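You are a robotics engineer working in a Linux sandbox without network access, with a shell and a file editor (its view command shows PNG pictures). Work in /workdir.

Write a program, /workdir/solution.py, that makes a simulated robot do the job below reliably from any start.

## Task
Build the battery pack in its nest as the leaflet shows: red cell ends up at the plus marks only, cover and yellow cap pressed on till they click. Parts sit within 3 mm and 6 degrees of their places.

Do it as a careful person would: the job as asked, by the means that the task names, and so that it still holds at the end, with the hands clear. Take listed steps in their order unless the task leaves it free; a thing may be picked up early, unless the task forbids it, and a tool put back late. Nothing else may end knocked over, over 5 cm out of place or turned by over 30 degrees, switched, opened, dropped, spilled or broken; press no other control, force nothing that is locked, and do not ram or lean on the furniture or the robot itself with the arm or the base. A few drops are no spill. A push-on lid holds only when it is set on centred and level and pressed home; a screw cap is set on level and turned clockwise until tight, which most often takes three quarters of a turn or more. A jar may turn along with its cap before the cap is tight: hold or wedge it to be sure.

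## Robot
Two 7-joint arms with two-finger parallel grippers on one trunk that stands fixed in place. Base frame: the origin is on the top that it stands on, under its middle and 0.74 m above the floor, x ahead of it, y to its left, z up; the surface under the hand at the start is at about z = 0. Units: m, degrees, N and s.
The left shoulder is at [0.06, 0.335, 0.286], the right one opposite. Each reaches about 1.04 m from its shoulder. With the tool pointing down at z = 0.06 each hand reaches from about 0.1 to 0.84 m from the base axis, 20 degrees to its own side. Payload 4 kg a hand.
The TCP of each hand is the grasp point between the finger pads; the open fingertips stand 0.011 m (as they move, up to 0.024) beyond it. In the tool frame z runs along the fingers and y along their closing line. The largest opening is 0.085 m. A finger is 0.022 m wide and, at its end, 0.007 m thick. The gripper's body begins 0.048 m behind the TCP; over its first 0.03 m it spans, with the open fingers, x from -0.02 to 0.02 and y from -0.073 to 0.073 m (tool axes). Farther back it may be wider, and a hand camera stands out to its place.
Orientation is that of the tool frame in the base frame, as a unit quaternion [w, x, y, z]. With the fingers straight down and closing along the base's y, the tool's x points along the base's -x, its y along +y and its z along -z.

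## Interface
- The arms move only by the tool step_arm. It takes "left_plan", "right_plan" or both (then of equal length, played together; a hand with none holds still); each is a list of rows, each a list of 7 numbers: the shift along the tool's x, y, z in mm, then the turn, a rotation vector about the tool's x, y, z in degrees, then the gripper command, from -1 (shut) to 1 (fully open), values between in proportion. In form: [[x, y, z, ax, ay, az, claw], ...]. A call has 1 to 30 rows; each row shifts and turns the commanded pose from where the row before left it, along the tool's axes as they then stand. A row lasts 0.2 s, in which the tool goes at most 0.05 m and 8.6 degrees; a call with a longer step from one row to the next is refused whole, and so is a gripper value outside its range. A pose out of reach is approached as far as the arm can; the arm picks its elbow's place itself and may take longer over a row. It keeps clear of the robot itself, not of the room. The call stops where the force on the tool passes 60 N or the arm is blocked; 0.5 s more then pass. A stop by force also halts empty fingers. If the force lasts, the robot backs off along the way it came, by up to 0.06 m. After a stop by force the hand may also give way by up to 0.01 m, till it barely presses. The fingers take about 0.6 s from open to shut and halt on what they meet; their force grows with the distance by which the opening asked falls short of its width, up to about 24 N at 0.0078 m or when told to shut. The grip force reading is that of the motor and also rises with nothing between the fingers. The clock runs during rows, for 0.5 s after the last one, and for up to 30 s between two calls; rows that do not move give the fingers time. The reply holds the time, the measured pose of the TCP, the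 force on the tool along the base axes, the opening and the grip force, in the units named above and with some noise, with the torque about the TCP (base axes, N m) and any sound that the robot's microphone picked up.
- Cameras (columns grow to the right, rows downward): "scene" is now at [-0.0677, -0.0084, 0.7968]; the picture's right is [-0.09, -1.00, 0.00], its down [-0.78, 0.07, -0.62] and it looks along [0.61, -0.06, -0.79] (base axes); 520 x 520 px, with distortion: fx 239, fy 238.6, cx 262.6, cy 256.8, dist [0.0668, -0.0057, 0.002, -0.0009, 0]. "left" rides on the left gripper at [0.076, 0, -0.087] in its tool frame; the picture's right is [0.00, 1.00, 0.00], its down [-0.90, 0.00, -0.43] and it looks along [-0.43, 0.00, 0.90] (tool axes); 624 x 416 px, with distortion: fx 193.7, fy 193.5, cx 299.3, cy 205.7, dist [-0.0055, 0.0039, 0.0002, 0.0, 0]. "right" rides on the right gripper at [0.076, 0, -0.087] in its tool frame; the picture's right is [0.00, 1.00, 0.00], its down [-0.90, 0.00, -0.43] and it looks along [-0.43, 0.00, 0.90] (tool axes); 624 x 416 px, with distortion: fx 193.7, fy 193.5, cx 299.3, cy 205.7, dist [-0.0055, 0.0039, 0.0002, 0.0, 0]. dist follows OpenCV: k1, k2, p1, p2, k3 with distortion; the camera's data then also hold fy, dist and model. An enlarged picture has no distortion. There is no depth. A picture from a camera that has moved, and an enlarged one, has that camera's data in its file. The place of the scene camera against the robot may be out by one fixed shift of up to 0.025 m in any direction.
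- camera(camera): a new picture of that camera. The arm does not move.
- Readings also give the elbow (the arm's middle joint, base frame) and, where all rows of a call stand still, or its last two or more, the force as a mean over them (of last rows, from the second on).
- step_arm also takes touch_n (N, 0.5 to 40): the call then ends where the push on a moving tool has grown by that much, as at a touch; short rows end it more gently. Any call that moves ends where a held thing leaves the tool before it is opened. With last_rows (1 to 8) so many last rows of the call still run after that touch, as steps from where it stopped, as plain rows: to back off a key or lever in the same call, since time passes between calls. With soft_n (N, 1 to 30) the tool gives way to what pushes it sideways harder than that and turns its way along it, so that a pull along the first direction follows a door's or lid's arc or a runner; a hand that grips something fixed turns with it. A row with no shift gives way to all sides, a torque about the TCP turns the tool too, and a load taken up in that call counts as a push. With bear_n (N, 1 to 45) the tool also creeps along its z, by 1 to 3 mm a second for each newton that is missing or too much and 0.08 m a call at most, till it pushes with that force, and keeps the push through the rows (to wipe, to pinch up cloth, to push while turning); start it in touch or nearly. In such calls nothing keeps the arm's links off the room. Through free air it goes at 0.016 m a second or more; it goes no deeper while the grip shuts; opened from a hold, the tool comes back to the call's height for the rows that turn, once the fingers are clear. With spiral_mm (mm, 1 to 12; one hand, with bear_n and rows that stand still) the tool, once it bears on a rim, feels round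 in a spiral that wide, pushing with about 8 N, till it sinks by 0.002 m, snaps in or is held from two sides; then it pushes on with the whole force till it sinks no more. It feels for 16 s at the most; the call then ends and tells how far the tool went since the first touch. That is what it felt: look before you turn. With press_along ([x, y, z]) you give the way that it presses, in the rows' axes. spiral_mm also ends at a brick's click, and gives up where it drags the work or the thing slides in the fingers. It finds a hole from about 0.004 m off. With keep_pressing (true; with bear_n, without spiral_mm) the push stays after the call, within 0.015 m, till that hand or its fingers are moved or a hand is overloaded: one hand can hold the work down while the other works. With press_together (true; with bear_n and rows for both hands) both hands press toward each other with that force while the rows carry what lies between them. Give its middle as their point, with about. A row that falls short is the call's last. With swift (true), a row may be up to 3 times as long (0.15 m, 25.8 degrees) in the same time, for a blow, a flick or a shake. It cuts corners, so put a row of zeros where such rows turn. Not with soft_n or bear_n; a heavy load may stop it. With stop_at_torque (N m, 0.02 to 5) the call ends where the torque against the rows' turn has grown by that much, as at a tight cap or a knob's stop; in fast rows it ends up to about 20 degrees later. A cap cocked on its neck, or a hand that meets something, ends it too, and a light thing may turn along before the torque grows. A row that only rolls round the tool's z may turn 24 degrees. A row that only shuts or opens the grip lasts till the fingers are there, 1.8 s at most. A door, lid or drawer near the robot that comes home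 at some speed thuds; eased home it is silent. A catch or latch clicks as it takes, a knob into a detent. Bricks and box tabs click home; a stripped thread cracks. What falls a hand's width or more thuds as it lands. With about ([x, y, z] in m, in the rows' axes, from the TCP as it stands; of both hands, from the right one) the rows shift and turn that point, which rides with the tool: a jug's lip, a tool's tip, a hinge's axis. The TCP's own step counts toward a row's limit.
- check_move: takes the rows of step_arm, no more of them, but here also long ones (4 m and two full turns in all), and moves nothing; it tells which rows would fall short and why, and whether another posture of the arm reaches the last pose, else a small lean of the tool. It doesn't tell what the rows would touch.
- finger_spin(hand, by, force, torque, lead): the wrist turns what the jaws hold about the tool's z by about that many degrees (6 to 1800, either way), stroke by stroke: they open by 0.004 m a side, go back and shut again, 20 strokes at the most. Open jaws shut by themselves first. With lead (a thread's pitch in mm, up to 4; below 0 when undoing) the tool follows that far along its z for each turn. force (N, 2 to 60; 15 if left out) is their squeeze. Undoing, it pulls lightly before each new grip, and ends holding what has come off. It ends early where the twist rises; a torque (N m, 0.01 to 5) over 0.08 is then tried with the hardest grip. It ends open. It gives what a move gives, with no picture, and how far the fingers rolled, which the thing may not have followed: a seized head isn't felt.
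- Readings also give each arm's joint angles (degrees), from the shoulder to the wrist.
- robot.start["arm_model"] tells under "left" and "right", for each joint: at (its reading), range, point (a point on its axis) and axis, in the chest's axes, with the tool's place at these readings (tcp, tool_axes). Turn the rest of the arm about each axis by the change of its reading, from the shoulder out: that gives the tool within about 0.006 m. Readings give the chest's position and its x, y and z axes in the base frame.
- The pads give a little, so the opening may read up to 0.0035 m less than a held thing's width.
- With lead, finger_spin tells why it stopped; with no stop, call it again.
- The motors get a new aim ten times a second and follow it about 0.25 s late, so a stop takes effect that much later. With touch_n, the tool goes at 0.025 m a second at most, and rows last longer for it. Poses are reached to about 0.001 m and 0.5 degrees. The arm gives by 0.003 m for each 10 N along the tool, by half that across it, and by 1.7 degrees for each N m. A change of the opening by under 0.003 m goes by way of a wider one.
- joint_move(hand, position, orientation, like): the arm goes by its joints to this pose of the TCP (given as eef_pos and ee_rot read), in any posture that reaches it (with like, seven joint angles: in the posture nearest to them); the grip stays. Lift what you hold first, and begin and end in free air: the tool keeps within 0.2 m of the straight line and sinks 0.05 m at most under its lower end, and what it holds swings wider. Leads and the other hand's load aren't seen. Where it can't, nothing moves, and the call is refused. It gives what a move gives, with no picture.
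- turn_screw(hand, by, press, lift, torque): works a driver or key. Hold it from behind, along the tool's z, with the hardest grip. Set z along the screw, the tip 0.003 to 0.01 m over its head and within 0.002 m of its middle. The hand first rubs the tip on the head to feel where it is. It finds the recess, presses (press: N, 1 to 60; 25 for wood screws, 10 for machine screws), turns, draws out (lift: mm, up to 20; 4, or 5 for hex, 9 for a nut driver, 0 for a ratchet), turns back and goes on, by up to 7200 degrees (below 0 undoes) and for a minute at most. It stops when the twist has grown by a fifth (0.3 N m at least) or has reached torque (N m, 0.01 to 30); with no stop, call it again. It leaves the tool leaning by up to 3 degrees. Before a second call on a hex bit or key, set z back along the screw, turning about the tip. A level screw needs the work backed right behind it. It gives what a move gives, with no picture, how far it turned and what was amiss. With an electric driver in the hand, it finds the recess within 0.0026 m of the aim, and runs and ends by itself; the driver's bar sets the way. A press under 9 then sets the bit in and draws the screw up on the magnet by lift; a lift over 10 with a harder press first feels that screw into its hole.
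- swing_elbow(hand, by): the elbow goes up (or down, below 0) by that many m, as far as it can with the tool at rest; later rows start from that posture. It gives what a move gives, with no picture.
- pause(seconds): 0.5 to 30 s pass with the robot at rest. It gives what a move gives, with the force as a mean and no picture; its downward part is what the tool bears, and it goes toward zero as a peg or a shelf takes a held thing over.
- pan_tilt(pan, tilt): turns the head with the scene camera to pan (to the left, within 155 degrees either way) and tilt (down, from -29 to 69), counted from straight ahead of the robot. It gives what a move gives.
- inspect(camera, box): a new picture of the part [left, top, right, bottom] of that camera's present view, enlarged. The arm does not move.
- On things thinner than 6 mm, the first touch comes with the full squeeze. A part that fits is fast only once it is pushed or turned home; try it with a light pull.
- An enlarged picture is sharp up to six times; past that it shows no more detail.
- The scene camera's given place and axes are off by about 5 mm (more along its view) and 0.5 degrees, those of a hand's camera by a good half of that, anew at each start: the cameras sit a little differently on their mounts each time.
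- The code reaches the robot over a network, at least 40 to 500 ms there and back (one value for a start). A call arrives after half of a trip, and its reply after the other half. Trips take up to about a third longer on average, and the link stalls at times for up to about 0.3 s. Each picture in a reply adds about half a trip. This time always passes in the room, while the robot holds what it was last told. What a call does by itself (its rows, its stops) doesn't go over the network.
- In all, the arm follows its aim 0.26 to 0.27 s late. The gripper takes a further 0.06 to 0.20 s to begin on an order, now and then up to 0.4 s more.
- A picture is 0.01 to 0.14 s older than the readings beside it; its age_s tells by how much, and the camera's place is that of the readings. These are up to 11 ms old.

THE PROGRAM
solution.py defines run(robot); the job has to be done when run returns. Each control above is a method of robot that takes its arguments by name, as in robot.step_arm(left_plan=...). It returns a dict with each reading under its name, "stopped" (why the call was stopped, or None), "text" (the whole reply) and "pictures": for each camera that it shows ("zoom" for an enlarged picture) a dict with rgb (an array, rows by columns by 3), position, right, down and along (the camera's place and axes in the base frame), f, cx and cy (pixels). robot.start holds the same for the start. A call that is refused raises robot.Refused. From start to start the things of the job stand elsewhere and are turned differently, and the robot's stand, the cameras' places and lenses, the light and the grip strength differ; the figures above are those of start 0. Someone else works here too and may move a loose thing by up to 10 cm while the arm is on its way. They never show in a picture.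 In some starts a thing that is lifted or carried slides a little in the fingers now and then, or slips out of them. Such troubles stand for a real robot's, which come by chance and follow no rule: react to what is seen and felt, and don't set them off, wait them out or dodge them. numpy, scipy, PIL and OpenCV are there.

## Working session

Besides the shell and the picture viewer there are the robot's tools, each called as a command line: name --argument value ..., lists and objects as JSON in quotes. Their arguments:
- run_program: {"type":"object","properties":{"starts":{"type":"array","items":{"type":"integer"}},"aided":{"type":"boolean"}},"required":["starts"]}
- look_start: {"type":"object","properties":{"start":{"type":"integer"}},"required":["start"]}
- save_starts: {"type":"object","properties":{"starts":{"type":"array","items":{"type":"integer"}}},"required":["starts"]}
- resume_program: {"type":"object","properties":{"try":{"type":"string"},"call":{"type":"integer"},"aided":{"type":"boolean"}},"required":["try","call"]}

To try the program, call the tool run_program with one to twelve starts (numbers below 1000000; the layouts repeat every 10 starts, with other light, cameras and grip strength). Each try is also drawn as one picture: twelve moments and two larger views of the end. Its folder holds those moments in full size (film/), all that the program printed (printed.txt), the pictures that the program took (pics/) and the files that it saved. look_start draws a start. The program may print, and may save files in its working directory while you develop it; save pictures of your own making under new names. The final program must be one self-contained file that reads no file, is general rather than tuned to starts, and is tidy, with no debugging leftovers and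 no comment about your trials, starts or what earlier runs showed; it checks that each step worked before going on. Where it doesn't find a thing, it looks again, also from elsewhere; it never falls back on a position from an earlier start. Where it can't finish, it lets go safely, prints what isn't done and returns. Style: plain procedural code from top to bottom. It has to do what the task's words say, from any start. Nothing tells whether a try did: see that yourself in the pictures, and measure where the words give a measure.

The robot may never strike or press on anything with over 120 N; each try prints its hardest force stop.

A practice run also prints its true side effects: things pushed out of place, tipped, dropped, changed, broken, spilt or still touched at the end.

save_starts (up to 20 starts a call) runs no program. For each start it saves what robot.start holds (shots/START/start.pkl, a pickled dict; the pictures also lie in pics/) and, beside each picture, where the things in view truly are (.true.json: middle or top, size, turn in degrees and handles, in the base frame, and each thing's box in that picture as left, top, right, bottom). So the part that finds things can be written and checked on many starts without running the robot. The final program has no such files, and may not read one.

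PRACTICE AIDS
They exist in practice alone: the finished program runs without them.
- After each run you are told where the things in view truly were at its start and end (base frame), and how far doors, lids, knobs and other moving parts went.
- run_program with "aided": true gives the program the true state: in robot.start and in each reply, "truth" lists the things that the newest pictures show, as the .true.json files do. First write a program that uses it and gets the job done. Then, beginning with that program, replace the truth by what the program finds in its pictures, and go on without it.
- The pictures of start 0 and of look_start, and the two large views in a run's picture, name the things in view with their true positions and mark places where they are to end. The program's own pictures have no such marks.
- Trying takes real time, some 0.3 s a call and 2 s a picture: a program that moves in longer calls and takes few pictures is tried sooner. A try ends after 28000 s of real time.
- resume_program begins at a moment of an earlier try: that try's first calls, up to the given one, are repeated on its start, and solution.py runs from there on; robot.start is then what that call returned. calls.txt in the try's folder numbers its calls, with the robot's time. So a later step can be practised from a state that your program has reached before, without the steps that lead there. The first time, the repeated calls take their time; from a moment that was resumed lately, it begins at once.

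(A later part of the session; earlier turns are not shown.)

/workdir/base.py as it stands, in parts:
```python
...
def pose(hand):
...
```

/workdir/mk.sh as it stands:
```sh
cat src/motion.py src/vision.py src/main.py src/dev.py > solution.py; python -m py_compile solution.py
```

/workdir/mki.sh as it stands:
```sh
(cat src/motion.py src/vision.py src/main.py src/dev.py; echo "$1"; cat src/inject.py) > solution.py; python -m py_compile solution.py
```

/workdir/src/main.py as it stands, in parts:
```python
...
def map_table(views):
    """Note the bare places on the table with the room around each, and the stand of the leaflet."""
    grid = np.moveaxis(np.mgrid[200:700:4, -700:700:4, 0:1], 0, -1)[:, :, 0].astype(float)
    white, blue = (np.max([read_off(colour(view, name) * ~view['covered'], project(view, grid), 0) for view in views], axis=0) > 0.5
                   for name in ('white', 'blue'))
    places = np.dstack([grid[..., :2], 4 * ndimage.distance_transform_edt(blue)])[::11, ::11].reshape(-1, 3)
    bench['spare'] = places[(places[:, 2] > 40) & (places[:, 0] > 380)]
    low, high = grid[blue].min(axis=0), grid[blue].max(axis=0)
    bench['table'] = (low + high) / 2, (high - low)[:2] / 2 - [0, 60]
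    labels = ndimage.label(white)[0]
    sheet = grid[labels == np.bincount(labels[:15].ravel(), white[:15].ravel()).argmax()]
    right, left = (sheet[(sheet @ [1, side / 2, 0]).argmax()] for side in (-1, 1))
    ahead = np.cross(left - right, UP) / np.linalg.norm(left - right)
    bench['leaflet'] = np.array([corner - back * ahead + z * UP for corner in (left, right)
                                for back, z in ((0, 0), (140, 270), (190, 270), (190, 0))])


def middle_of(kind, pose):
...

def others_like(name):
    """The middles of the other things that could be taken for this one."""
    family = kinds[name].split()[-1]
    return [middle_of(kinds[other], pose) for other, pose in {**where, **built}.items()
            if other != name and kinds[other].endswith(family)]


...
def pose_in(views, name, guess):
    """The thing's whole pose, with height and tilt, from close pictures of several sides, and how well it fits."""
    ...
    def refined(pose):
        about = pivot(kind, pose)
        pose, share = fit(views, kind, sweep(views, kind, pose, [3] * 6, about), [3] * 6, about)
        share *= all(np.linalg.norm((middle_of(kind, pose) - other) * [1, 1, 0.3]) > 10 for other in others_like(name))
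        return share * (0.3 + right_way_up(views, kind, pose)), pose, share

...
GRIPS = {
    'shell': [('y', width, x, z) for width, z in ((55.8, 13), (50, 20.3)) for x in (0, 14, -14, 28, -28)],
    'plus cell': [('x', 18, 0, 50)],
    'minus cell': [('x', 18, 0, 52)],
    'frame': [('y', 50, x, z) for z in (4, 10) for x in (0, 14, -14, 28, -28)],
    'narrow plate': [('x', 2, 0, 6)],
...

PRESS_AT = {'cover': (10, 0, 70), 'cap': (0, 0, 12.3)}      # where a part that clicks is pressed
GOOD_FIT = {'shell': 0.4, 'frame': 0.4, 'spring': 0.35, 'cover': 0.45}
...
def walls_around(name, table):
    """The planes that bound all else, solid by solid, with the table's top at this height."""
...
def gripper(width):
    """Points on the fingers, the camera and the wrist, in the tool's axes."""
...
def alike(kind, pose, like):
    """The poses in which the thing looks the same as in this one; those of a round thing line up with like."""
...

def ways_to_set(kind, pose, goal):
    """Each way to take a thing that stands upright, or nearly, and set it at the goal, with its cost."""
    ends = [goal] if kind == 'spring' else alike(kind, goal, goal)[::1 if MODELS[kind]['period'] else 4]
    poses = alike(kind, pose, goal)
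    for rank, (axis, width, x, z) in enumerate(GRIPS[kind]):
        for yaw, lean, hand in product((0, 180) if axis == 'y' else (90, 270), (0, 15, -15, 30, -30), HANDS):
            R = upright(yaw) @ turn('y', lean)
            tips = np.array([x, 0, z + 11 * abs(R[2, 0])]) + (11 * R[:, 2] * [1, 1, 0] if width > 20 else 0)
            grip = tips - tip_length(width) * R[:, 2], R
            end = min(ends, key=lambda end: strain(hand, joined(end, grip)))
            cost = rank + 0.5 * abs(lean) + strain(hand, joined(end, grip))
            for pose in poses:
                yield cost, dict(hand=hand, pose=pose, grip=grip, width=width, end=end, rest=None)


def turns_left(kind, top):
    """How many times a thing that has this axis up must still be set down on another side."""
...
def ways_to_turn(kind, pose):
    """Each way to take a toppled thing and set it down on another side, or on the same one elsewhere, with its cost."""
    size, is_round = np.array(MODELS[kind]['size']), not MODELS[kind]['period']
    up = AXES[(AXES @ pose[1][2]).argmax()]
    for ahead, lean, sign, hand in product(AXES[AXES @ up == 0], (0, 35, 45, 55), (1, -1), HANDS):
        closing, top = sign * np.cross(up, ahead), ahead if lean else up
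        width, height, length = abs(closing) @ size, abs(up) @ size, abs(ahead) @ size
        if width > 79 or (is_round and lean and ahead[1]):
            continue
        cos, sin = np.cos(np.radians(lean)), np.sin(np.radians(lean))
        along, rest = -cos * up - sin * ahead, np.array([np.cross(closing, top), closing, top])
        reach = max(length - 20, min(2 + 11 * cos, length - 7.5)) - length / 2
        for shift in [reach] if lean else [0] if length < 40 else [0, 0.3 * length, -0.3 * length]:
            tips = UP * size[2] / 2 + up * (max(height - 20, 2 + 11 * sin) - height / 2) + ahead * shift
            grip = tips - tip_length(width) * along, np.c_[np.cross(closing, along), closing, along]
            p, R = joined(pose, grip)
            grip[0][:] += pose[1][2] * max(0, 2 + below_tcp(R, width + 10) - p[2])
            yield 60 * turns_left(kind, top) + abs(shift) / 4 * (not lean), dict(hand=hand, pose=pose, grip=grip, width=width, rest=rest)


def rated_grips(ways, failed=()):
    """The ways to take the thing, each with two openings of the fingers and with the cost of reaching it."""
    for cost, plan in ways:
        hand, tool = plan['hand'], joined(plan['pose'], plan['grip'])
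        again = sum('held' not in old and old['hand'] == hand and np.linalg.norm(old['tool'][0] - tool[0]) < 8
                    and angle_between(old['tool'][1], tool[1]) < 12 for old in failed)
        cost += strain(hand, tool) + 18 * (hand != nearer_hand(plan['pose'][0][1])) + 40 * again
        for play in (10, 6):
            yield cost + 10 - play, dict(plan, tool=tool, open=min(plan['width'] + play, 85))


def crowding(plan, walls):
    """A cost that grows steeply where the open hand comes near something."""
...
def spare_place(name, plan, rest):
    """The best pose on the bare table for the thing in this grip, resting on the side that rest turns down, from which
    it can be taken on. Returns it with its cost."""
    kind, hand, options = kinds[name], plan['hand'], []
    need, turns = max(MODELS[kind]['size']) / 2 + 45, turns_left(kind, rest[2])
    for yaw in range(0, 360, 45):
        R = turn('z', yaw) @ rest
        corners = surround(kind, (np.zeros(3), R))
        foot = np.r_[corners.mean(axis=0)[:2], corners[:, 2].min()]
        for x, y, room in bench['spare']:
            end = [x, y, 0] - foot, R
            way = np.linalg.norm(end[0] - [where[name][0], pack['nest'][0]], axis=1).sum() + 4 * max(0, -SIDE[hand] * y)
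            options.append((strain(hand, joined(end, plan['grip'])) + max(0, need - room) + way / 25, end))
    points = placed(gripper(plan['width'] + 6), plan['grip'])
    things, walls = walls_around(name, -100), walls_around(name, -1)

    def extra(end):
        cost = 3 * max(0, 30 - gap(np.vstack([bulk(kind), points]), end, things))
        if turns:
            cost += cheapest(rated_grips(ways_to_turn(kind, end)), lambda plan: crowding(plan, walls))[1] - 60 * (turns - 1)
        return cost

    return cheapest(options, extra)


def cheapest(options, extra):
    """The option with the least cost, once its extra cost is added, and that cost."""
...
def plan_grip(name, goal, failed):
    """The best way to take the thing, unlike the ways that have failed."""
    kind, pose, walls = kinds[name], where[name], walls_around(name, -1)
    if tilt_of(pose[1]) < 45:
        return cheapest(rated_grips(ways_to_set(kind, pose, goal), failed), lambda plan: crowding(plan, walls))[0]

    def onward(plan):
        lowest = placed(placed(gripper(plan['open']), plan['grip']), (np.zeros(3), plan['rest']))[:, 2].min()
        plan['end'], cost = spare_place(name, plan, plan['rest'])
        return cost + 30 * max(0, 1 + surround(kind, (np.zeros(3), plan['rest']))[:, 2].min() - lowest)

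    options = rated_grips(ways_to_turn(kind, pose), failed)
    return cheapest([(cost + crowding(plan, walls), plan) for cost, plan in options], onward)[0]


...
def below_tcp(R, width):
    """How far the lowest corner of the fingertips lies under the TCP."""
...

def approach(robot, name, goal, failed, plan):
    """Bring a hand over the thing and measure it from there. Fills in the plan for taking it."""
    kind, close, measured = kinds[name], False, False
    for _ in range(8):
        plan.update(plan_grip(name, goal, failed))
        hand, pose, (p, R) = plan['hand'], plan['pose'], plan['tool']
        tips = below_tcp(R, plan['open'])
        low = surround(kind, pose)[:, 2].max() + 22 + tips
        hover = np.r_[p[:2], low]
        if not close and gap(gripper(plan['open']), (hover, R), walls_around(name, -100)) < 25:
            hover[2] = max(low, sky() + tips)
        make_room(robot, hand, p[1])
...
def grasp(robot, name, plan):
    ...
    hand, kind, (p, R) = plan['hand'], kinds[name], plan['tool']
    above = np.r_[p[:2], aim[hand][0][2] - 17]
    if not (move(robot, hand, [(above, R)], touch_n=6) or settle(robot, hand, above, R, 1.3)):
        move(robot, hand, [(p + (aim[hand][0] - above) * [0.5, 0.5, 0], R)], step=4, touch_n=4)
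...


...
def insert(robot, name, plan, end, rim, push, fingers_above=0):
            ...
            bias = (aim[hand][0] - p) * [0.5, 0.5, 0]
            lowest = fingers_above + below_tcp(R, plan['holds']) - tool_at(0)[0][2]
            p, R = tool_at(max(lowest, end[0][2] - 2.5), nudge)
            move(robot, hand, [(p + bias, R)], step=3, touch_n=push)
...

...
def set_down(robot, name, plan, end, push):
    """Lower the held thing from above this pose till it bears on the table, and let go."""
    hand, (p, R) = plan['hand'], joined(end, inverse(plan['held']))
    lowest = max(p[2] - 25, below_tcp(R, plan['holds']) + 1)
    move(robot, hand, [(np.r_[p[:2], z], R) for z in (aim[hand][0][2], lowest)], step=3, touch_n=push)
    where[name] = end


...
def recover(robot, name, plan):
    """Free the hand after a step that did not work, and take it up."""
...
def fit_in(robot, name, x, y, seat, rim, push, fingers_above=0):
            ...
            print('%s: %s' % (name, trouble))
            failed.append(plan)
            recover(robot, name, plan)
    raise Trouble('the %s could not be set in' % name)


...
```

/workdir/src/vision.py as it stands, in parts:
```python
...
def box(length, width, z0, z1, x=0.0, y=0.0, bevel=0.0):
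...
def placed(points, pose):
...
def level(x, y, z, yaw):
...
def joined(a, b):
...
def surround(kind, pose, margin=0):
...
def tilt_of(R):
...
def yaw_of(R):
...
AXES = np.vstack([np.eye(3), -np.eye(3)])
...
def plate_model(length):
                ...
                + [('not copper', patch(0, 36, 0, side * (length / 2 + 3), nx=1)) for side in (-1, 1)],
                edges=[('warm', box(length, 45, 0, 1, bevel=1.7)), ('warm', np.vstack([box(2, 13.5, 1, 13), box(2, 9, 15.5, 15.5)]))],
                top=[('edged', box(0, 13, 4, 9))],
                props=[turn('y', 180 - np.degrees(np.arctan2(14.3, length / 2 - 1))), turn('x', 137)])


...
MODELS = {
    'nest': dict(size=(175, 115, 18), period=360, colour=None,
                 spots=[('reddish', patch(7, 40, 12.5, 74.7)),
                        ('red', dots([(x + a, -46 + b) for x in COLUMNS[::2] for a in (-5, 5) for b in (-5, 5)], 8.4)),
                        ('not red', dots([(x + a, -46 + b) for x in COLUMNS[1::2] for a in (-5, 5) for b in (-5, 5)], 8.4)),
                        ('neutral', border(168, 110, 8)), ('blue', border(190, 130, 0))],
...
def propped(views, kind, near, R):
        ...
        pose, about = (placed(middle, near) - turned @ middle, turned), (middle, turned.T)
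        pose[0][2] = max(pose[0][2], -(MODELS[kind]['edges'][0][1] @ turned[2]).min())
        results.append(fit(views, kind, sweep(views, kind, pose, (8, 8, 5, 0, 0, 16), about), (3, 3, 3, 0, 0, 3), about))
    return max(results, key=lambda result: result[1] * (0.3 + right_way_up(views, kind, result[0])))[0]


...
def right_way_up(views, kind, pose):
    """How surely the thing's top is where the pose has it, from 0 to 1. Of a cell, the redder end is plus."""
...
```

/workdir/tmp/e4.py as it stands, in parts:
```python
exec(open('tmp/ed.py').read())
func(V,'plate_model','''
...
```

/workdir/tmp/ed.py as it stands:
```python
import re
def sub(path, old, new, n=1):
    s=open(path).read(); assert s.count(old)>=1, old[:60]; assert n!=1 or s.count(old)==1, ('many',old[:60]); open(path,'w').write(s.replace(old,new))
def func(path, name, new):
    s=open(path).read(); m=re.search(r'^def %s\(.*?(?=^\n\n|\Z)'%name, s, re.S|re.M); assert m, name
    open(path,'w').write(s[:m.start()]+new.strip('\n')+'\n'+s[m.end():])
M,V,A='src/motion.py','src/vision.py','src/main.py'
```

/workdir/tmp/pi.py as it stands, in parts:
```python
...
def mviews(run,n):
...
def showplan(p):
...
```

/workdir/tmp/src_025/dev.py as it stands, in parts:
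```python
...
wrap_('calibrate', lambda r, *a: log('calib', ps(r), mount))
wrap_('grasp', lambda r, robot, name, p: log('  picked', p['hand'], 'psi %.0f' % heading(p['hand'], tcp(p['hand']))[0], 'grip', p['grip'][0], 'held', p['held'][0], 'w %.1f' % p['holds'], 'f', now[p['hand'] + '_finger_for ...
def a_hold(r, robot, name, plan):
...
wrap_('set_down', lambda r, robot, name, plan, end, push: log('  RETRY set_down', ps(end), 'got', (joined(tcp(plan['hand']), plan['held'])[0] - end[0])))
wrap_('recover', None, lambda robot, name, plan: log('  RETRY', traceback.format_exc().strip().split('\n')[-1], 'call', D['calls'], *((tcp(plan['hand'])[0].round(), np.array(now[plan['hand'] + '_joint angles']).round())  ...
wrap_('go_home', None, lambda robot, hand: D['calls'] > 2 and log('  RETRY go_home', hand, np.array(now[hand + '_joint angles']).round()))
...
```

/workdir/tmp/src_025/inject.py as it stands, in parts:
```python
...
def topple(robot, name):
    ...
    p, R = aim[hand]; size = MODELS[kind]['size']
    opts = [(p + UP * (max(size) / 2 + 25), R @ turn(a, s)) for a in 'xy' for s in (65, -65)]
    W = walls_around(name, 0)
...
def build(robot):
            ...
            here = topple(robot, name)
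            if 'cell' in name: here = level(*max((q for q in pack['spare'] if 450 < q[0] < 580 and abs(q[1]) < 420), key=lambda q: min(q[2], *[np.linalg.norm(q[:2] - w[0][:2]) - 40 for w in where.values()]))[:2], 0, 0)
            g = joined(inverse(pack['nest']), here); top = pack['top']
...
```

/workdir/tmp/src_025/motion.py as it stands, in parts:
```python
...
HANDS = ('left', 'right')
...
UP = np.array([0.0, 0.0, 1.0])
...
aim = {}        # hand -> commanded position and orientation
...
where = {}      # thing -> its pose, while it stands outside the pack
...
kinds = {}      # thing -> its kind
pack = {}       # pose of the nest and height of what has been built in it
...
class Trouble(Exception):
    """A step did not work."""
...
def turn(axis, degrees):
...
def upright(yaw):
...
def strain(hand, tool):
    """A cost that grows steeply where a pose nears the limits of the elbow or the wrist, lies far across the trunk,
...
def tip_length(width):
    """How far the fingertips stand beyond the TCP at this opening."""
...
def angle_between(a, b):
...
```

View /workdir/tmp/m.png

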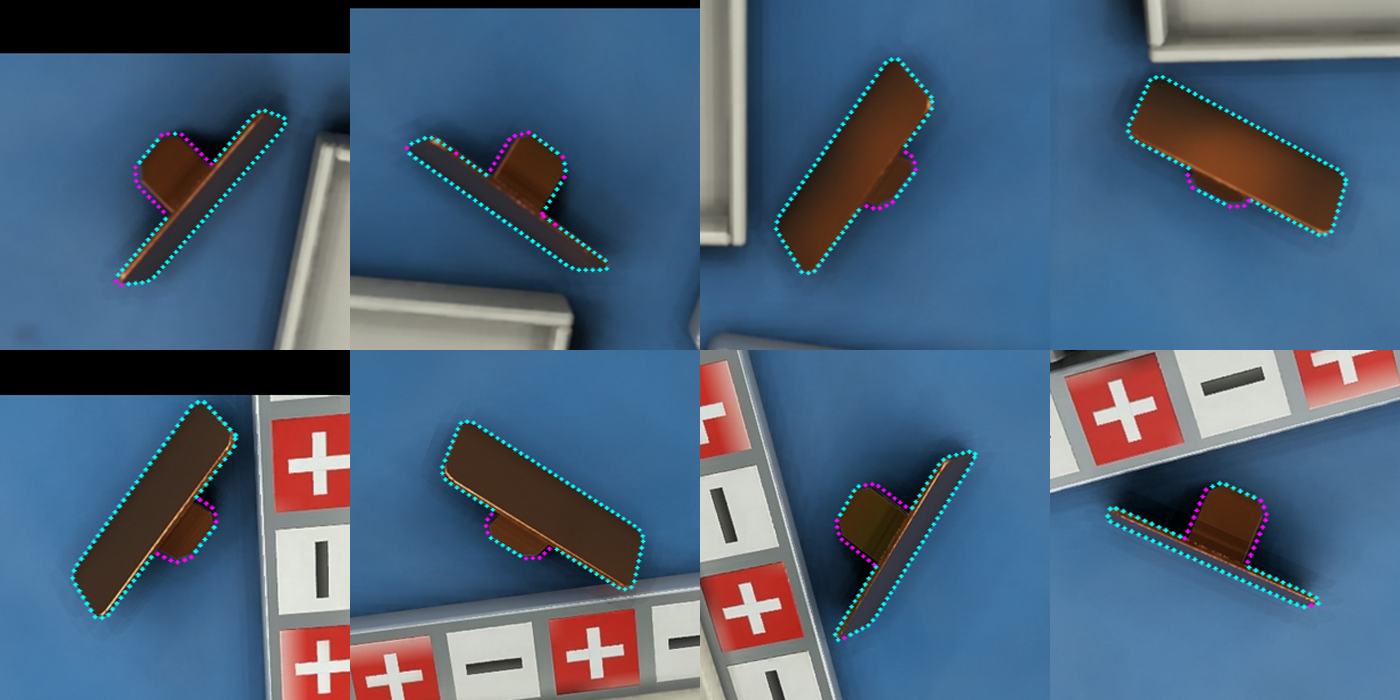

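```bash
cd /workdir && cat > tmp/e5.py <<'E'
exec(open('tmp/ed.py').read())
sub(V,"np.vstack([box(2, 13.5, 1, 13), box(2, 9, 15.5, 15.5)])","np.vstack([box(2, 12.2, 1, 13), box(2, 7.5, 15.3, 15.3)])")
sub(V,"box(0, 13, 4, 9)","box(0, 12, 4, 9)")
sub(V,"result[1] * (0.3 + right_way_up(views, kind, result[0]))","result[1] ** 2 * (0.3 + right_way_up(views, kind, result[0]))")
sub(A,"return share * (0.3 + right_way_up(views, kind, pose)), pose, share","return share ** 2 * (0.3 + right_way_up(views, kind, pose)), pose, share")
sub(A,"def rated_grips(ways, failed=()):",'''def ways_to_tip(kind, pose):
    """Each way to take a thin thing that lies on its back or its side, by two edges or by its upper rim, and tip it so far
    that it falls on its foot, with its cost."""
    size, sheet = np.array(MODELS[kind]['size']), MODELS[kind]['edges'][0][1]
    floor = max(0, min(placed(points, pose)[:, 2].min() for _, points in MODELS[kind]['edges']))
    for hinge, sign, hand in product(AXES[AXES[:, 2] == 0], (1, -1), HANDS):
        outward = np.cross(hinge, UP)
        ahead = np.cross(pose[1][2], hinge)
        if np.linalg.norm(ahead) < 0.8:
            continue
        ahead /= np.linalg.norm(ahead)
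        up, rim = np.cross(hinge, ahead), np.sign(outward @ pose[1][2]) * outward
        half = abs(outward) @ size / 2
        grips = [(hinge, abs(hinge) @ size, lean, rim * max(0, half - 25), depth) for lean in (0, 15, 30, 45, 55) for depth in (10, 4)]
        grips += [(UP, sheet[:, 2].max(), np.degrees(np.arctan2(rim @ ahead, rim @ up)), rim * half, 10)] * int(half > 20)
        for (closing, width, lean, spot, depth), back in product(grips, (35, 45, 52)):
            along = -np.cos(np.radians(lean)) * up - np.sin(np.radians(lean)) * ahead
            tips = sheet.mean(axis=0) + spot + depth * along
            grip = tips - tip_length(width) * along, np.c_[np.cross(sign * closing, along), sign * closing, along]
            p, R = joined(pose, grip)
            lift = max(0, floor + 2 + below_tcp(R, width + 10) - p[2])
            grip[0][:] -= along * lift / max(-R[2, 2], 0.1)
            rest = turn('y', -lean - back) @ np.array([ahead, hinge, up])
            if width < 79 and abs(lean) < 60 and lift < depth + 1:
                cost = tilt_of(rest) / 4 + 60 * (tilt_of(rest) > 68) + (10 - depth + lift) + 20 * (closing is UP)
                yield cost, dict(hand=hand, pose=pose, grip=grip, width=width, rest=rest, turns=0)


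def rated_grips(ways, failed=()):''')
sub(A,"""            yield 60 * turns_left(kind, top) + abs(shift) / 4 * (not lean), dict(hand=hand, pose=pose, grip=grip, width=width, rest=rest)""",
"""            turns = turns_left(kind, top)
            yield 60 * turns + abs(shift) / 4 * (not lean), dict(hand=hand, pose=pose, grip=grip, width=width, rest=rest, turns=turns)""")
sub(A,"(max(height - 20, 2 + 11 * sin) - height / 2)","(max(height - 20, min(2, height / 2 - 6) + 11 * sin) - height / 2)")
sub(A,"max(0, 2 + below_tcp(R, width + 10) - p[2])\n            turns","max(0, 1.2 + below_tcp(R, width + 6) - p[2])\n            turns")
sub(A,"dict(hand=hand, pose=pose, grip=grip, width=width, end=end, rest=None)","dict(hand=hand, pose=pose, grip=grip, width=width, end=end, rest=None, turns=0)")
sub(A,"need, turns = max(MODELS[kind]['size']) / 2 + 45, turns_left(kind, rest[2])","need, turns = max(MODELS[kind]['size']) / 2 + 45, plan['turns']")
sub(A,"    options = rated_grips(ways_to_turn(kind, pose), failed)","    options = rated_grips((ways_to_tip if kind.endswith(('plate', 'board')) else ways_to_turn)(kind, pose), failed)")
sub(A,"""        return cost + 30 * max(0, 1 + surround""","""        return cost + (30 if tilt_of(plan['rest']) > 68 else 3) * max(0, 1 + surround""")
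sub(A,"def approach(robot,",'''def over(tool, height):
    """The place at this height from which the fingers come down with the thing midway between them."""
    p, R = tool
    slant = UP - R[:, 1] * R[2, 1]
    return p + slant * (height - p[2]) / slant[2]


def approach(robot,''')
sub(A,"        hover = np.r_[p[:2], low]\n","        hover = over((p, R), low)\n")
sub(A,"    above = np.r_[p[:2], aim[hand][0][2] - 17]\n","    above = over((p, R), aim[hand][0][2] - 17)\n")
sub(A,"    where[name] = end\n","    where[name] = end if tilt_of(end[1]) > 68 else level(*end[0][:2], 0, yaw_of(end[1]))\n")
sub(A,'"""Lower the held thing from above this pose till it bears on the table, and let go."""','"""Lower the held thing from above this pose till it bears on the table, and note how it will come to rest."""')
# keep the turn of a part small
func(A,'ways_to_set','''
def ways_to_set(kind, pose, goal):
    """Each way to take a thing that stands upright, or nearly, and set it at the goal, with its cost."""
    ends = [goal] if kind == 'spring' else alike(kind, goal, goal)[::1 if MODELS[kind]['period'] else 4]
    pairs = [(start, end, angle_between(start[1], end[1]) / 30 * bool(MODELS[kind]['period']))
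             for start, end in product(alike(kind, pose, goal), ends)]
    for rank, (axis, width, x, z) in enumerate(GRIPS[kind]):
        for yaw, lean, hand in product((0, 180) if axis == 'y' else (90, 270), (0, 15, -15, 30, -30), HANDS):
            R = upright(yaw) @ turn('y', lean)
            tips = np.array([x, 0, z + 11 * abs(R[2, 0])]) + (11 * R[:, 2] * [1, 1, 0] if width > 20 else 0)
            grip = tips - tip_length(width) * R[:, 2], R
            for start, end, spin in pairs:
                cost = rank + 0.5 * abs(lean) + spin + strain(hand, joined(end, grip))
                yield cost, dict(hand=hand, pose=start, grip=grip, width=width, end=end, rest=None, turns=0)
''')
E
python tmp/e5.py; sh mk.sh
cat > tmp/q.py <<'E'
exec(open('tmp/pi.py').read())
def show(name,p):
    global K
    K=kinds[name]; where[name]=p; t1=time.time(); plan=plan_grip(name,joined(pack['nest'],level(0,0,10,0)),[])
    if plan is None: print('NONE'); return
    tips=plan['grip'][0]+plan['grip'][1][:,2]*tip_length(plan['width'])
    print(name,'tilt %.0f'%tilt_of(p[1]),'|',showplan(plan),'crowd %.0f'%crowding(plan,walls_around(name,-1)),'tips',tips.round(1),'corner %.1f'%(plan['tool'][0][2]-below_tcp(plan['tool'][1],plan['open'])),'final tilt %.0f'%tilt_of(plan['rest']),'endcorner %.1f'%(joined(plan['end'],plan['grip'])[0][2]-below_tcp(joined(plan['end'],plan['grip'])[1],plan['width'])),'%.0fs'%(time.time()-t1))
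for run,n in (('022_start53',59),('025_start61',61),('025_start61',70),('022_start53',67),('022_start58',145),('020_start45',28),('022_start56',137)):
    V,name,g,r=mviews(run,n); p,s=pose_in(V,name,g); show(name,p)
V,name,g,r=mviews('022_start53',59)
def lying(kind,R,x,y):
    P=np.vstack([q for _,q in MODELS[kind]['edges']])@R.T
    return np.array([x,y,-P[:,2].min()]),R
for yaw in (0,70,200):
  show('board',lying('board',turn('z',yaw)@turn('y',-164),400,150))
  show('board',lying('board',turn('z',yaw)@turn('x',110),400,150))
  show('wide plate',lying('wide plate',turn('z',yaw)@turn('x',137),470,80))
E
python tmp/q.py
```

```text
narrow plate tilt 118 | left lean 15 tw -70 w 45 strain 1 top [0 0 0] end [552. -40.  11.] lean 45 strain 1 crowd 0 tips [3.9 0.  1.4] corner 3.0 final tilt 58 endcorner -3.1 1s
narrow plate tilt 119 | right lean 55 tw 129 w 45 strain 1 top [0 0 0] end [552. -40.  12.] lean 45 strain 1 crowd 7 tips [-0.4  0.  -2.9] corner 2.2 final tilt 141 endcorner 12.0 0s
narrow plate tilt 120 | right lean 30 tw 41 w 45 strain 0 top [0 0 0] end [552. -40.  12.] lean 35 strain 1 crowd 21 tips [2.4 0.  0.5] corner 78.8 final tilt 55 endcorner -1.1 1s
narrow plate tilt 178 | right lean 30 tw -101 w 45 strain 1 top [0 0 0] end [552. -40.  11.] lean 35 strain 1 crowd 54 tips [-4.7  0.   9.3] corner 69.2 final tilt 117 endcorner 0.1 3s
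wide plate tilt 142 | right lean 15 tw -61 w 45 strain 1 top [0 0 0] end [552. -84.  12.] lean 35 strain 1 crowd 40 tips [1.6 0.  4.2] corner 7.4 final tilt 168 endcorner 9.5 1s
wide plate tilt 142 | left lean 55 tw -103 w 45 strain 1 top [0 0 0] end [552. 100.  19.] lean 45 strain 1 crowd 0 tips [3.4 0.  0.3] corner 2.0 final tilt 42 endcorner 3.0 1s
spring tilt 83 | left lean 28 tw 34 w 10 strain 0 top [0 0 1] end [552.  92.   6.] lean 55 strain 1 crowd 4 tips [0.3 0.  4.5] corner 1.9 final tilt 0 endcorner -4.5 0s
board tilt 164 | left lean 55 tw 18 w 49 strain 0 top [0 0 0] end [420. 444.  52.] lean 52 strain 0 crowd 0 tips [33.3  0.   8.6] corner 23.2 final tilt 89 endcorner 10.2 6s
board tilt 110 | left lean 20 tw 42 w 2 strain 0 top [0 0 0] end [464. 444.  24.] lean 52 strain 0 crowd 0 tips [ 0.  14.5  0.8] corner 32.2 final tilt 38 endcorner 18.5 1s
wide plate tilt 137 | left lean 15 tw 130 w 39 strain 1 top [0 0 0] end [552. -40.  23.] lean 35 strain 1 crowd 0 tips [ 0.  -8.5  5.8] corner 4.6 final tilt 87 endcorner 8.0 2s
board tilt 164 | right lean 55 tw 28 w 49 strain 0 top [0 0 0] end [552. -40.  52.] lean 45 strain 1 crowd 0 tips [17.5  0.   4.1] corner 23.2 final tilt 64 endcorner 56.5 0s
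board tilt 110 | left lean 20 tw 97 w 2 strain 1 top [0 0 0] end [464. 444.  24.] lean 52 strain 0 crowd 0 tips [ 0.  14.5  0.8] corner 32.2 final tilt 38 endcorner 18.5 1s
wide plate tilt 137 | left lean 30 tw 9 w 39 strain 0 top [0 0 0] end [552. -40.  24.] lean 45 strain 1 crowd 0 tips [ 0.  -9.6  3.4] corner 2.3 final tilt 62 endcorner 5.3 1s
board tilt 164 | left lean 45 tw 30 w 49 strain 0 top [0 0 0] end [420. 444.  52.] lean 52 strain 0 crowd 0 tips [18.3  0.   5.6] corner 23.4 final tilt 67 endcorner 58.2 1s
board tilt 110 | left lean 20 tw 34 w 2 strain 0 top [0 0 0] end [420. 444.  24.] lean 52 strain 1 crowd 0 tips [ 0.  14.5  0.8] corner 32.2 final tilt 38 endcorner 18.5 1s
wide plate tilt 137 | left lean 45 tw -63 w 39 strain 1 top [0 0 0] end [552. -40.  22.] lean 45 strain 1 crowd 0 tips [ 0.  -9.9  0.8] corner 2.0 final tilt 47 endcorner 2.0 1s
```

```bash
cd /workdir && cat > tmp/e6.py <<'E'
exec(open('tmp/ed.py').read())
func(A,'ways_to_tip','''
def ways_to_tip(kind, pose):
    """Each way to take a thin thing that lies on its back or its side, by two edges or by its upper rim, and tip it so far
    that it falls on its foot, or else set it down elsewhere as it is, with its cost."""
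    size, sheet = np.array(MODELS[kind]['size']), MODELS[kind]['edges'][0][1]
    floor = max(0, lowest(kind, pose))
    for hinge, sign, hand in product(AXES[AXES[:, 2] == 0], (1, -1), HANDS):
        ahead, rim = np.cross(pose[1][2], hinge), np.cross(hinge, UP)
        if np.linalg.norm(ahead) < 0.8:
            continue
        ahead /= np.linalg.norm(ahead)
        up, rim, half = np.cross(hinge, ahead), np.copysign(1, rim @ pose[1][2]) * rim, abs(rim) @ size / 2
        grips = [(hinge, abs(hinge) @ size, lean, rim * max(0, half - 25), depth) for lean in (0, 15, 30, 45, 55) for depth in (10, 4)]
        grips += [(UP, sheet[:, 2].max(), np.degrees(np.arctan2(rim @ ahead, rim @ up)), rim * half, 10)] * int(half > 20)
        for closing, width, lean, spot, depth in grips:
            along = -np.cos(np.radians(lean)) * up - np.sin(np.radians(lean)) * ahead
            axes = np.c_[np.cross(sign * closing, along), sign * closing, along]
            tips = sheet.mean(axis=0) + spot + depth * along
            lift = max(0, floor + 2 + below_tcp(pose[1] @ axes, width + 10) - placed(tips - tip_length(width) * along, pose)[2])
            if width > 79 or abs(lean) > 60 or lift > depth:
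                continue
            grip = tips - (tip_length(width) + lift / np.cos(np.radians(lean))) * along, axes
            for swing in (0, lean + 35, lean + 45, lean + 52):
                rest = turn('y', -swing) @ np.array([ahead, hinge, up])
                if not swing or tilt_of(rest) < min(TIPS_BACK, 7 * half):
                    cost = (tilt_of(rest) / 2 if swing else 90) + 10 - depth + lift + 20 * (closing is UP)
                    yield cost, dict(hand=hand, pose=pose, grip=grip, width=width, rest=rest, turns=int(not swing))


def ways_to_right(kind, pose):
    return (ways_to_tip if kind.endswith(('plate', 'board')) else ways_to_turn)(kind, pose)
''')
sub(A,"    options = rated_grips((ways_to_tip if kind.endswith(('plate', 'board')) else ways_to_turn)(kind, pose), failed)","    options = rated_grips(ways_to_right(kind, pose), failed)")
sub(A,"cheapest(rated_grips(ways_to_turn(kind, end)), lambda plan: crowding(plan, walls))[1] - 60 * (turns - 1)","min(cheapest(rated_grips(ways_to_right(kind, end)), lambda plan: crowding(plan, walls))[1], 1000) - 60 * (turns - 1)")
sub(A,"""        corners = surround(kind, (np.zeros(3), R))
        foot = np.r_[corners.mean(axis=0)[:2], corners[:, 2].min()]
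""","""        foot = np.r_[middle_of(kind, (0, R))[:2], lowest(kind, (0, R))]
""")
sub(A,"""        lowest = placed(placed(gripper(plan['open']), plan['grip']), (np.zeros(3), plan['rest']))[:, 2].min()
        plan['end'], cost = spare_place(name, plan, plan['rest'])
        return cost + (30 if tilt_of(plan['rest']) > 68 else 3) * max(0, 1 + surround(kind, (np.zeros(3), plan['rest']))[:, 2].min() - lowest)
""","""        fingers = placed(placed(gripper(plan['open']), plan['grip']), (0, plan['rest']))[:, 2].min()
        plan['end'], cost = spare_place(name, plan, plan['rest'])
        return cost + (2 if 1 < tilt_of(plan['rest']) < TIPS_BACK else 30) * max(0, 1 + lowest(kind, (0, plan['rest'])) - fingers)
""")
sub(A,"end if tilt_of(end[1]) > 68 else","end if tilt_of(end[1]) > TIPS_BACK else")
sub(A,"PRESS_AT = {","TIPS_BACK = 70      # a thin thing that leans by less than this falls on its foot\nPRESS_AT = {")
sub(A,"def others_like(name):",'''def lowest(kind, pose):
    return min(placed(points, pose)[:, 2].min() for _, points in MODELS[kind]['edges'])


def others_like(name):''')
s=open(A).read()
s=s.replace("            lowest = fingers_above +","            deepest = fingers_above +").replace("max(lowest, end[0][2]","max(deepest, end[0][2]").replace("    lowest = max(p[2] - 25,","    deepest = max(p[2] - 25,").replace("(aim[hand][0][2], lowest)","(aim[hand][0][2], deepest)")
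open(A,'w').write(s)
sub(V,"        pose[0][2] = max(pose[0][2], -(MODELS[kind]['edges'][0][1] @ turned[2]).min())\n","        pose[0][2] -= min(0, lowest(kind, pose))\n")
E
python tmp/e6.py; sh mk.sh; grep -n "lowest" src/*.py; python tmp/q.py
```

```text
src/main.py:78:def lowest(kind, pose):
src/main.py:306:    floor = max(0, lowest(kind, pose))
src/main.py:357:        foot = np.r_[middle_of(kind, (0, R))[:2], lowest(kind, (0, R))]
src/main.py:393:        return cost + (2 if 1 < tilt_of(plan['rest']) < TIPS_BACK else 30) * max(0, 1 + lowest(kind, (0, plan['rest'])) - fingers)
src/main.py:405:    """How far the lowest corner of the fingertips lies under the TCP."""
src/vision.py:552:        pose[0][2] -= min(0, lowest(kind, pose))
Still running in the background as job /tmp/bash_jobs.1000/e4ac860d025c (pid 7130).
```

```bash
cd /workdir; cat /tmp/bash_jobs.1000/e4ac860d025c/stdout | tail -20; cat /tmp/bash_jobs.1000/e4ac860d025c/rc 2>/dev/null; ps aux | grep "tmp/q.py" | head -3
```

```text
src/main.py:357:        foot = np.r_[middle_of(kind, (0, R))[:2], lowest(kind, (0, R))]
src/main.py:393:        return cost + (2 if 1 < tilt_of(plan['rest']) < TIPS_BACK else 30) * max(0, 1 + lowest(kind, (0, plan['rest'])) - fingers)
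src/main.py:405:    """How far the lowest corner of the fingertips lies under the TCP."""
src/vision.py:552:        pose[0][2] -= min(0, lowest(kind, pose))
narrow plate tilt 118 | left lean 15 tw -70 w 45 strain 1 top [0 0 0] end [552. -40.  12.] lean 52 strain 1 crowd 0 tips [3.9 0.  1.4] corner 3.0 final tilt 51 endcorner -4.2 1s
narrow plate tilt 119 | right lean 55 tw 129 w 45 strain 1 top [0 0 0] end [552. -40.   4.] lean 55 strain 1 crowd 7 tips [-0.4  0.  -2.9] corner 2.2 final tilt 119 endcorner 1.1 3s
narrow plate tilt 120 | right lean 30 tw 41 w 45 strain 0 top [0 0 0] end [552. -40.  12.] lean 52 strain 1 crowd 21 tips [2.4 0.  0.5] corner 78.8 final tilt 38 endcorner -4.6 1s
narrow plate tilt 178 | right lean 30 tw 79 w 45 strain 1 top [0 0 0] end [552. -84.   7.] lean 30 strain 0 crowd 54 tips [-4.7  0.   9.3] corner 69.2 final tilt 178 endcorner 0.7 847s
wide plate tilt 142 | right lean 15 tw 119 w 45 strain 1 top [0 0 0] end [552. -84.   7.] lean 15 strain 1 crowd 40 tips [1.6 0.  4.2] corner 7.4 final tilt 142 endcorner 5.7 11s
wide plate tilt 142 | left lean 55 tw -103 w 45 strain 1 top [0 0 0] end [552. 100.  19.] lean 45 strain 1 crowd 0 tips [3.4 0.  0.3] corner 2.0 final tilt 42 endcorner 3.0 0s
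spring tilt 83 | left lean 7 tw 140 w 12 strain 1 top [1 0 0] end [552. 136.   5.] lean 0 strain 1 crowd 30 tips [-3.7 -0.   6.3] corner 1.1 final tilt 90 endcorner 1.6 8s
board tilt 164 | left lean 15 tw 39 w 49 strain 0 top [0 0 0] end [420. 444.  20.] lean 15 strain 0 crowd 0 tips [21.8  0.   9.4] corner 26.2 final tilt 164 endcorner 24.3 285s
board tilt 110 | left lean 20 tw 42 w 2 strain 0 top [0 0 0] end [464. 444.  24.] lean 52 strain 0 crowd 0 tips [ 0.  14.5  0.8] corner 32.2 final tilt 38 endcorner 18.4 1s
wide plate tilt 137 | left lean 15 tw 130 w 39 strain 1 top [0 0 0] end [552. -40.  10.] lean 15 strain 0 crowd 0 tips [ 0.  -8.5  5.8] corner 4.6 final tilt 137 endcorner 3.2 63s
board tilt 164 | right lean 55 tw 28 w 49 strain 0 top [0 0 0] end [552. -40.  52.] lean 45 strain 1 crowd 0 tips [17.5  0.   4.1] corner 23.2 final tilt 64 endcorner 56.5 24s
board tilt 110 | left lean 20 tw 97 w 2 strain 1 top [0 0 0] end [464. 444.  24.] lean 52 strain 0 crowd 0 tips [ 0.  14.5  0.8] corner 32.2 final tilt 38 endcorner 18.4 1s
wide plate tilt 137 | left lean 30 tw 9 w 39 strain 0 top [0 0 0] end [552. -40.  24.] lean 45 strain 1 crowd 0 tips [ 0.  -9.6  3.4] corner 2.3 final tilt 62 endcorner 5.3 1s
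board tilt 164 | left lean 55 tw -152 w 49 strain 2 top [0 0 0] end [420. 444.  50.] lean 52 strain 1 crowd 0 tips [17.5  0.   4.1] corner 23.2 final tilt 57 endcorner 51.9 0s
board tilt 110 | left lean 20 tw 34 w 2 strain 0 top [0 0 0] end [420. 444.  24.] lean 52 strain 1 crowd 0 tips [ 0.  14.5  0.8] corner 32.2 final tilt 38 endcorner 18.4 1s
wide plate tilt 137 | left lean 45 tw -63 w 39 strain 1 top [0 0 0] end [552. -40.  22.] lean 45 strain 1 crowd 0 tips [ 0.  -9.9  0.8] corner 2.0 final tilt 47 endcorner 2.0 1s
0
agent     7165  0.0  0.0   4324  2676 ?        S    23:01   0:00 grep tmp/q.py
```

```bash
cd /workdir && cat > tmp/e7.py <<'E'
exec(open('tmp/ed.py').read())
func(A,'cheapest','''
def cheapest(options, extra, count=None):
    """The option with the least cost, once its extra cost is added, and that cost. So many are weighed at the most."""
    best, least = None, 1e5
    for cost, option in sorted(options, key=lambda option: option[0])[:count]:
        if cost < least:
            cost += extra(option)
            best, least = (option, cost) if cost < least else (best, least)
    return best, least
''')
sub(A,"""            cost += min(cheapest(rated_grips(ways_to_right(kind, end)), lambda plan: crowding(plan, walls))[1], 1000) - 60 * (turns - 1)
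        return cost

    return cheapest(options, extra)""","""            onward = cheapest(rated_grips(ways_to_right(kind, end)), lambda plan: crowding(plan, walls), 40)[1]
            cost += np.clip(onward - 60 * turns + 30, 0, 300)
        return cost

    return cheapest(options, extra, 24 if turns else None)""")
sub(A,"""        return cost + (2 if 1 < tilt_of(plan['rest']) < TIPS_BACK else 30) * max(0, 1 + lowest(kind, (0, plan['rest'])) - fingers)
""","""        drop = 1 + lowest(kind, (0, plan['rest'])) - fingers
        return cost + 2 * max(0, drop) + 30 * max(0, drop - 6)
""")
sub(A,"for cost, plan in options], onward)[0]","for cost, plan in options], onward, 24)[0]")
E
python tmp/e7.py; sh mk.sh; timeout 500 python tmp/q.py
```

```text
narrow plate tilt 118 | left lean 15 tw -70 w 45 strain 1 top [0 0 0] end [552. -40.  12.] lean 52 strain 1 crowd 0 tips [3.9 0.  1.4] corner 3.0 final tilt 51 endcorner -4.2 1s
narrow plate tilt 119 | right lean 55 tw 129 w 45 strain 1 top [0 0 0] end [552. -40.   4.] lean 55 strain 1 crowd 7 tips [-0.4  0.  -2.9] corner 2.2 final tilt 119 endcorner 1.1 0s
narrow plate tilt 120 | right lean 30 tw 41 w 45 strain 0 top [0 0 0] end [552. -40.  12.] lean 52 strain 1 crowd 21 tips [2.4 0.  0.5] corner 78.8 final tilt 38 endcorner -4.6 1s
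narrow plate tilt 178 | right lean 30 tw 79 w 45 strain 1 top [0 0 0] end [552. -84.   7.] lean 30 strain 0 crowd 54 tips [-4.7  0.   9.3] corner 69.2 final tilt 178 endcorner 0.7 14s
wide plate tilt 142 | right lean 15 tw 119 w 45 strain 1 top [0 0 0] end [552. -84.   7.] lean 15 strain 1 crowd 40 tips [1.6 0.  4.2] corner 7.4 final tilt 142 endcorner 5.7 0s
wide plate tilt 142 | left lean 55 tw -103 w 45 strain 1 top [0 0 0] end [552. 100.  19.] lean 45 strain 1 crowd 0 tips [3.4 0.  0.3] corner 2.0 final tilt 42 endcorner 3.0 0s
spring tilt 83 | left lean 38 tw 31 w 10 strain 0 top [0 0 1] end [552. 136.   5.] lean 45 strain 1 crowd 9 tips [1.8 0.  4.5] corner 1.7 final tilt 0 endcorner -4.2 0s
board tilt 164 | left lean 15 tw 39 w 49 strain 0 top [0 0 0] end [420. 444.  20.] lean 15 strain 0 crowd 0 tips [21.8  0.   9.4] corner 26.2 final tilt 164 endcorner 24.3 5s
board tilt 110 | left lean 20 tw 42 w 2 strain 0 top [0 0 0] end [464. 444.  24.] lean 52 strain 0 crowd 0 tips [ 0.  14.5  0.8] corner 32.2 final tilt 38 endcorner 18.4 1s
wide plate tilt 137 | left lean 15 tw 130 w 39 strain 1 top [0 0 0] end [552. -40.  10.] lean 15 strain 0 crowd 0 tips [ 0.  -8.5  5.8] corner 4.6 final tilt 137 endcorner 3.2 3s
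board tilt 164 | right lean 55 tw 28 w 49 strain 0 top [0 0 0] end [552. -40.  52.] lean 45 strain 1 crowd 0 tips [17.5  0.   4.1] corner 23.2 final tilt 64 endcorner 56.5 2s
board tilt 110 | left lean 20 tw 97 w 2 strain 1 top [0 0 0] end [464. 444.  24.] lean 52 strain 0 crowd 0 tips [ 0.  14.5  0.8] corner 32.2 final tilt 38 endcorner 18.4 1s
wide plate tilt 137 | left lean 30 tw 9 w 39 strain 0 top [0 0 0] end [552. -40.  24.] lean 45 strain 1 crowd 0 tips [ 0.  -9.6  3.4] corner 2.3 final tilt 62 endcorner 5.3 1s
board tilt 164 | left lean 55 tw -152 w 49 strain 2 top [0 0 0] end [420. 444.  50.] lean 52 strain 1 crowd 0 tips [17.5  0.   4.1] corner 23.2 final tilt 57 endcorner 51.9 0s
board tilt 110 | left lean 20 tw 34 w 2 strain 0 top [0 0 0] end [420. 444.  24.] lean 52 strain 1 crowd 0 tips [ 0.  14.5  0.8] corner 32.2 final tilt 38 endcorner 18.4 1s
wide plate tilt 137 | left lean 45 tw -63 w 39 strain 1 top [0 0 0] end [552. -40.  22.] lean 45 strain 1 crowd 0 tips [ 0.  -9.9  0.8] corner 2.0 final tilt 47 endcorner 2.0 1s
```

```bash
cd /workdir && cat > tmp/e8.py <<'E'
exec(open('tmp/ed.py').read())
sub(A,"""        plan.update(plan_grip(name, goal, failed))
""","""        plan.update(plan_grip(name, goal, failed) or {})
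        if not plan:
            raise Trouble('the %s lies so that it cannot be taken' % name)
""")
sub(A,"""            failed.append(plan)
            recover(robot, name, plan)
""","""            if not plan:
                break
            failed.append(plan)
            recover(robot, name, plan)
""")
I='src/inject.py'
sub(I,"pack['spare']","bench['spare']")
sub(I,"for s in (65, -65)]","for s in (65, -65, 88, -88)]")
sub('src/dev.py',"'lean %.0f' % (180 - tilt_of(p['grip'][1]))","'lean %.0f' % (180 - tilt_of(p['tool'][1])), '' if p['rest'] is None else 'rest %.0f' % tilt_of(p['rest'])")
sub('src/dev.py',"if 'short' in traceback.format_exc() else","if 'fell short of its' in traceback.format_exc().strip().split('\\n')[-1] else")
E
python tmp/e8.py; sh mki.sh "SALT=3; P_BUILD=0; P_DROP=0; N_TOPPLE=4; NAMES=['narrow plate','wide plate','spring','board','other wide plate']"; cp -r src tmp/src_026
```

```text
(no output)
```

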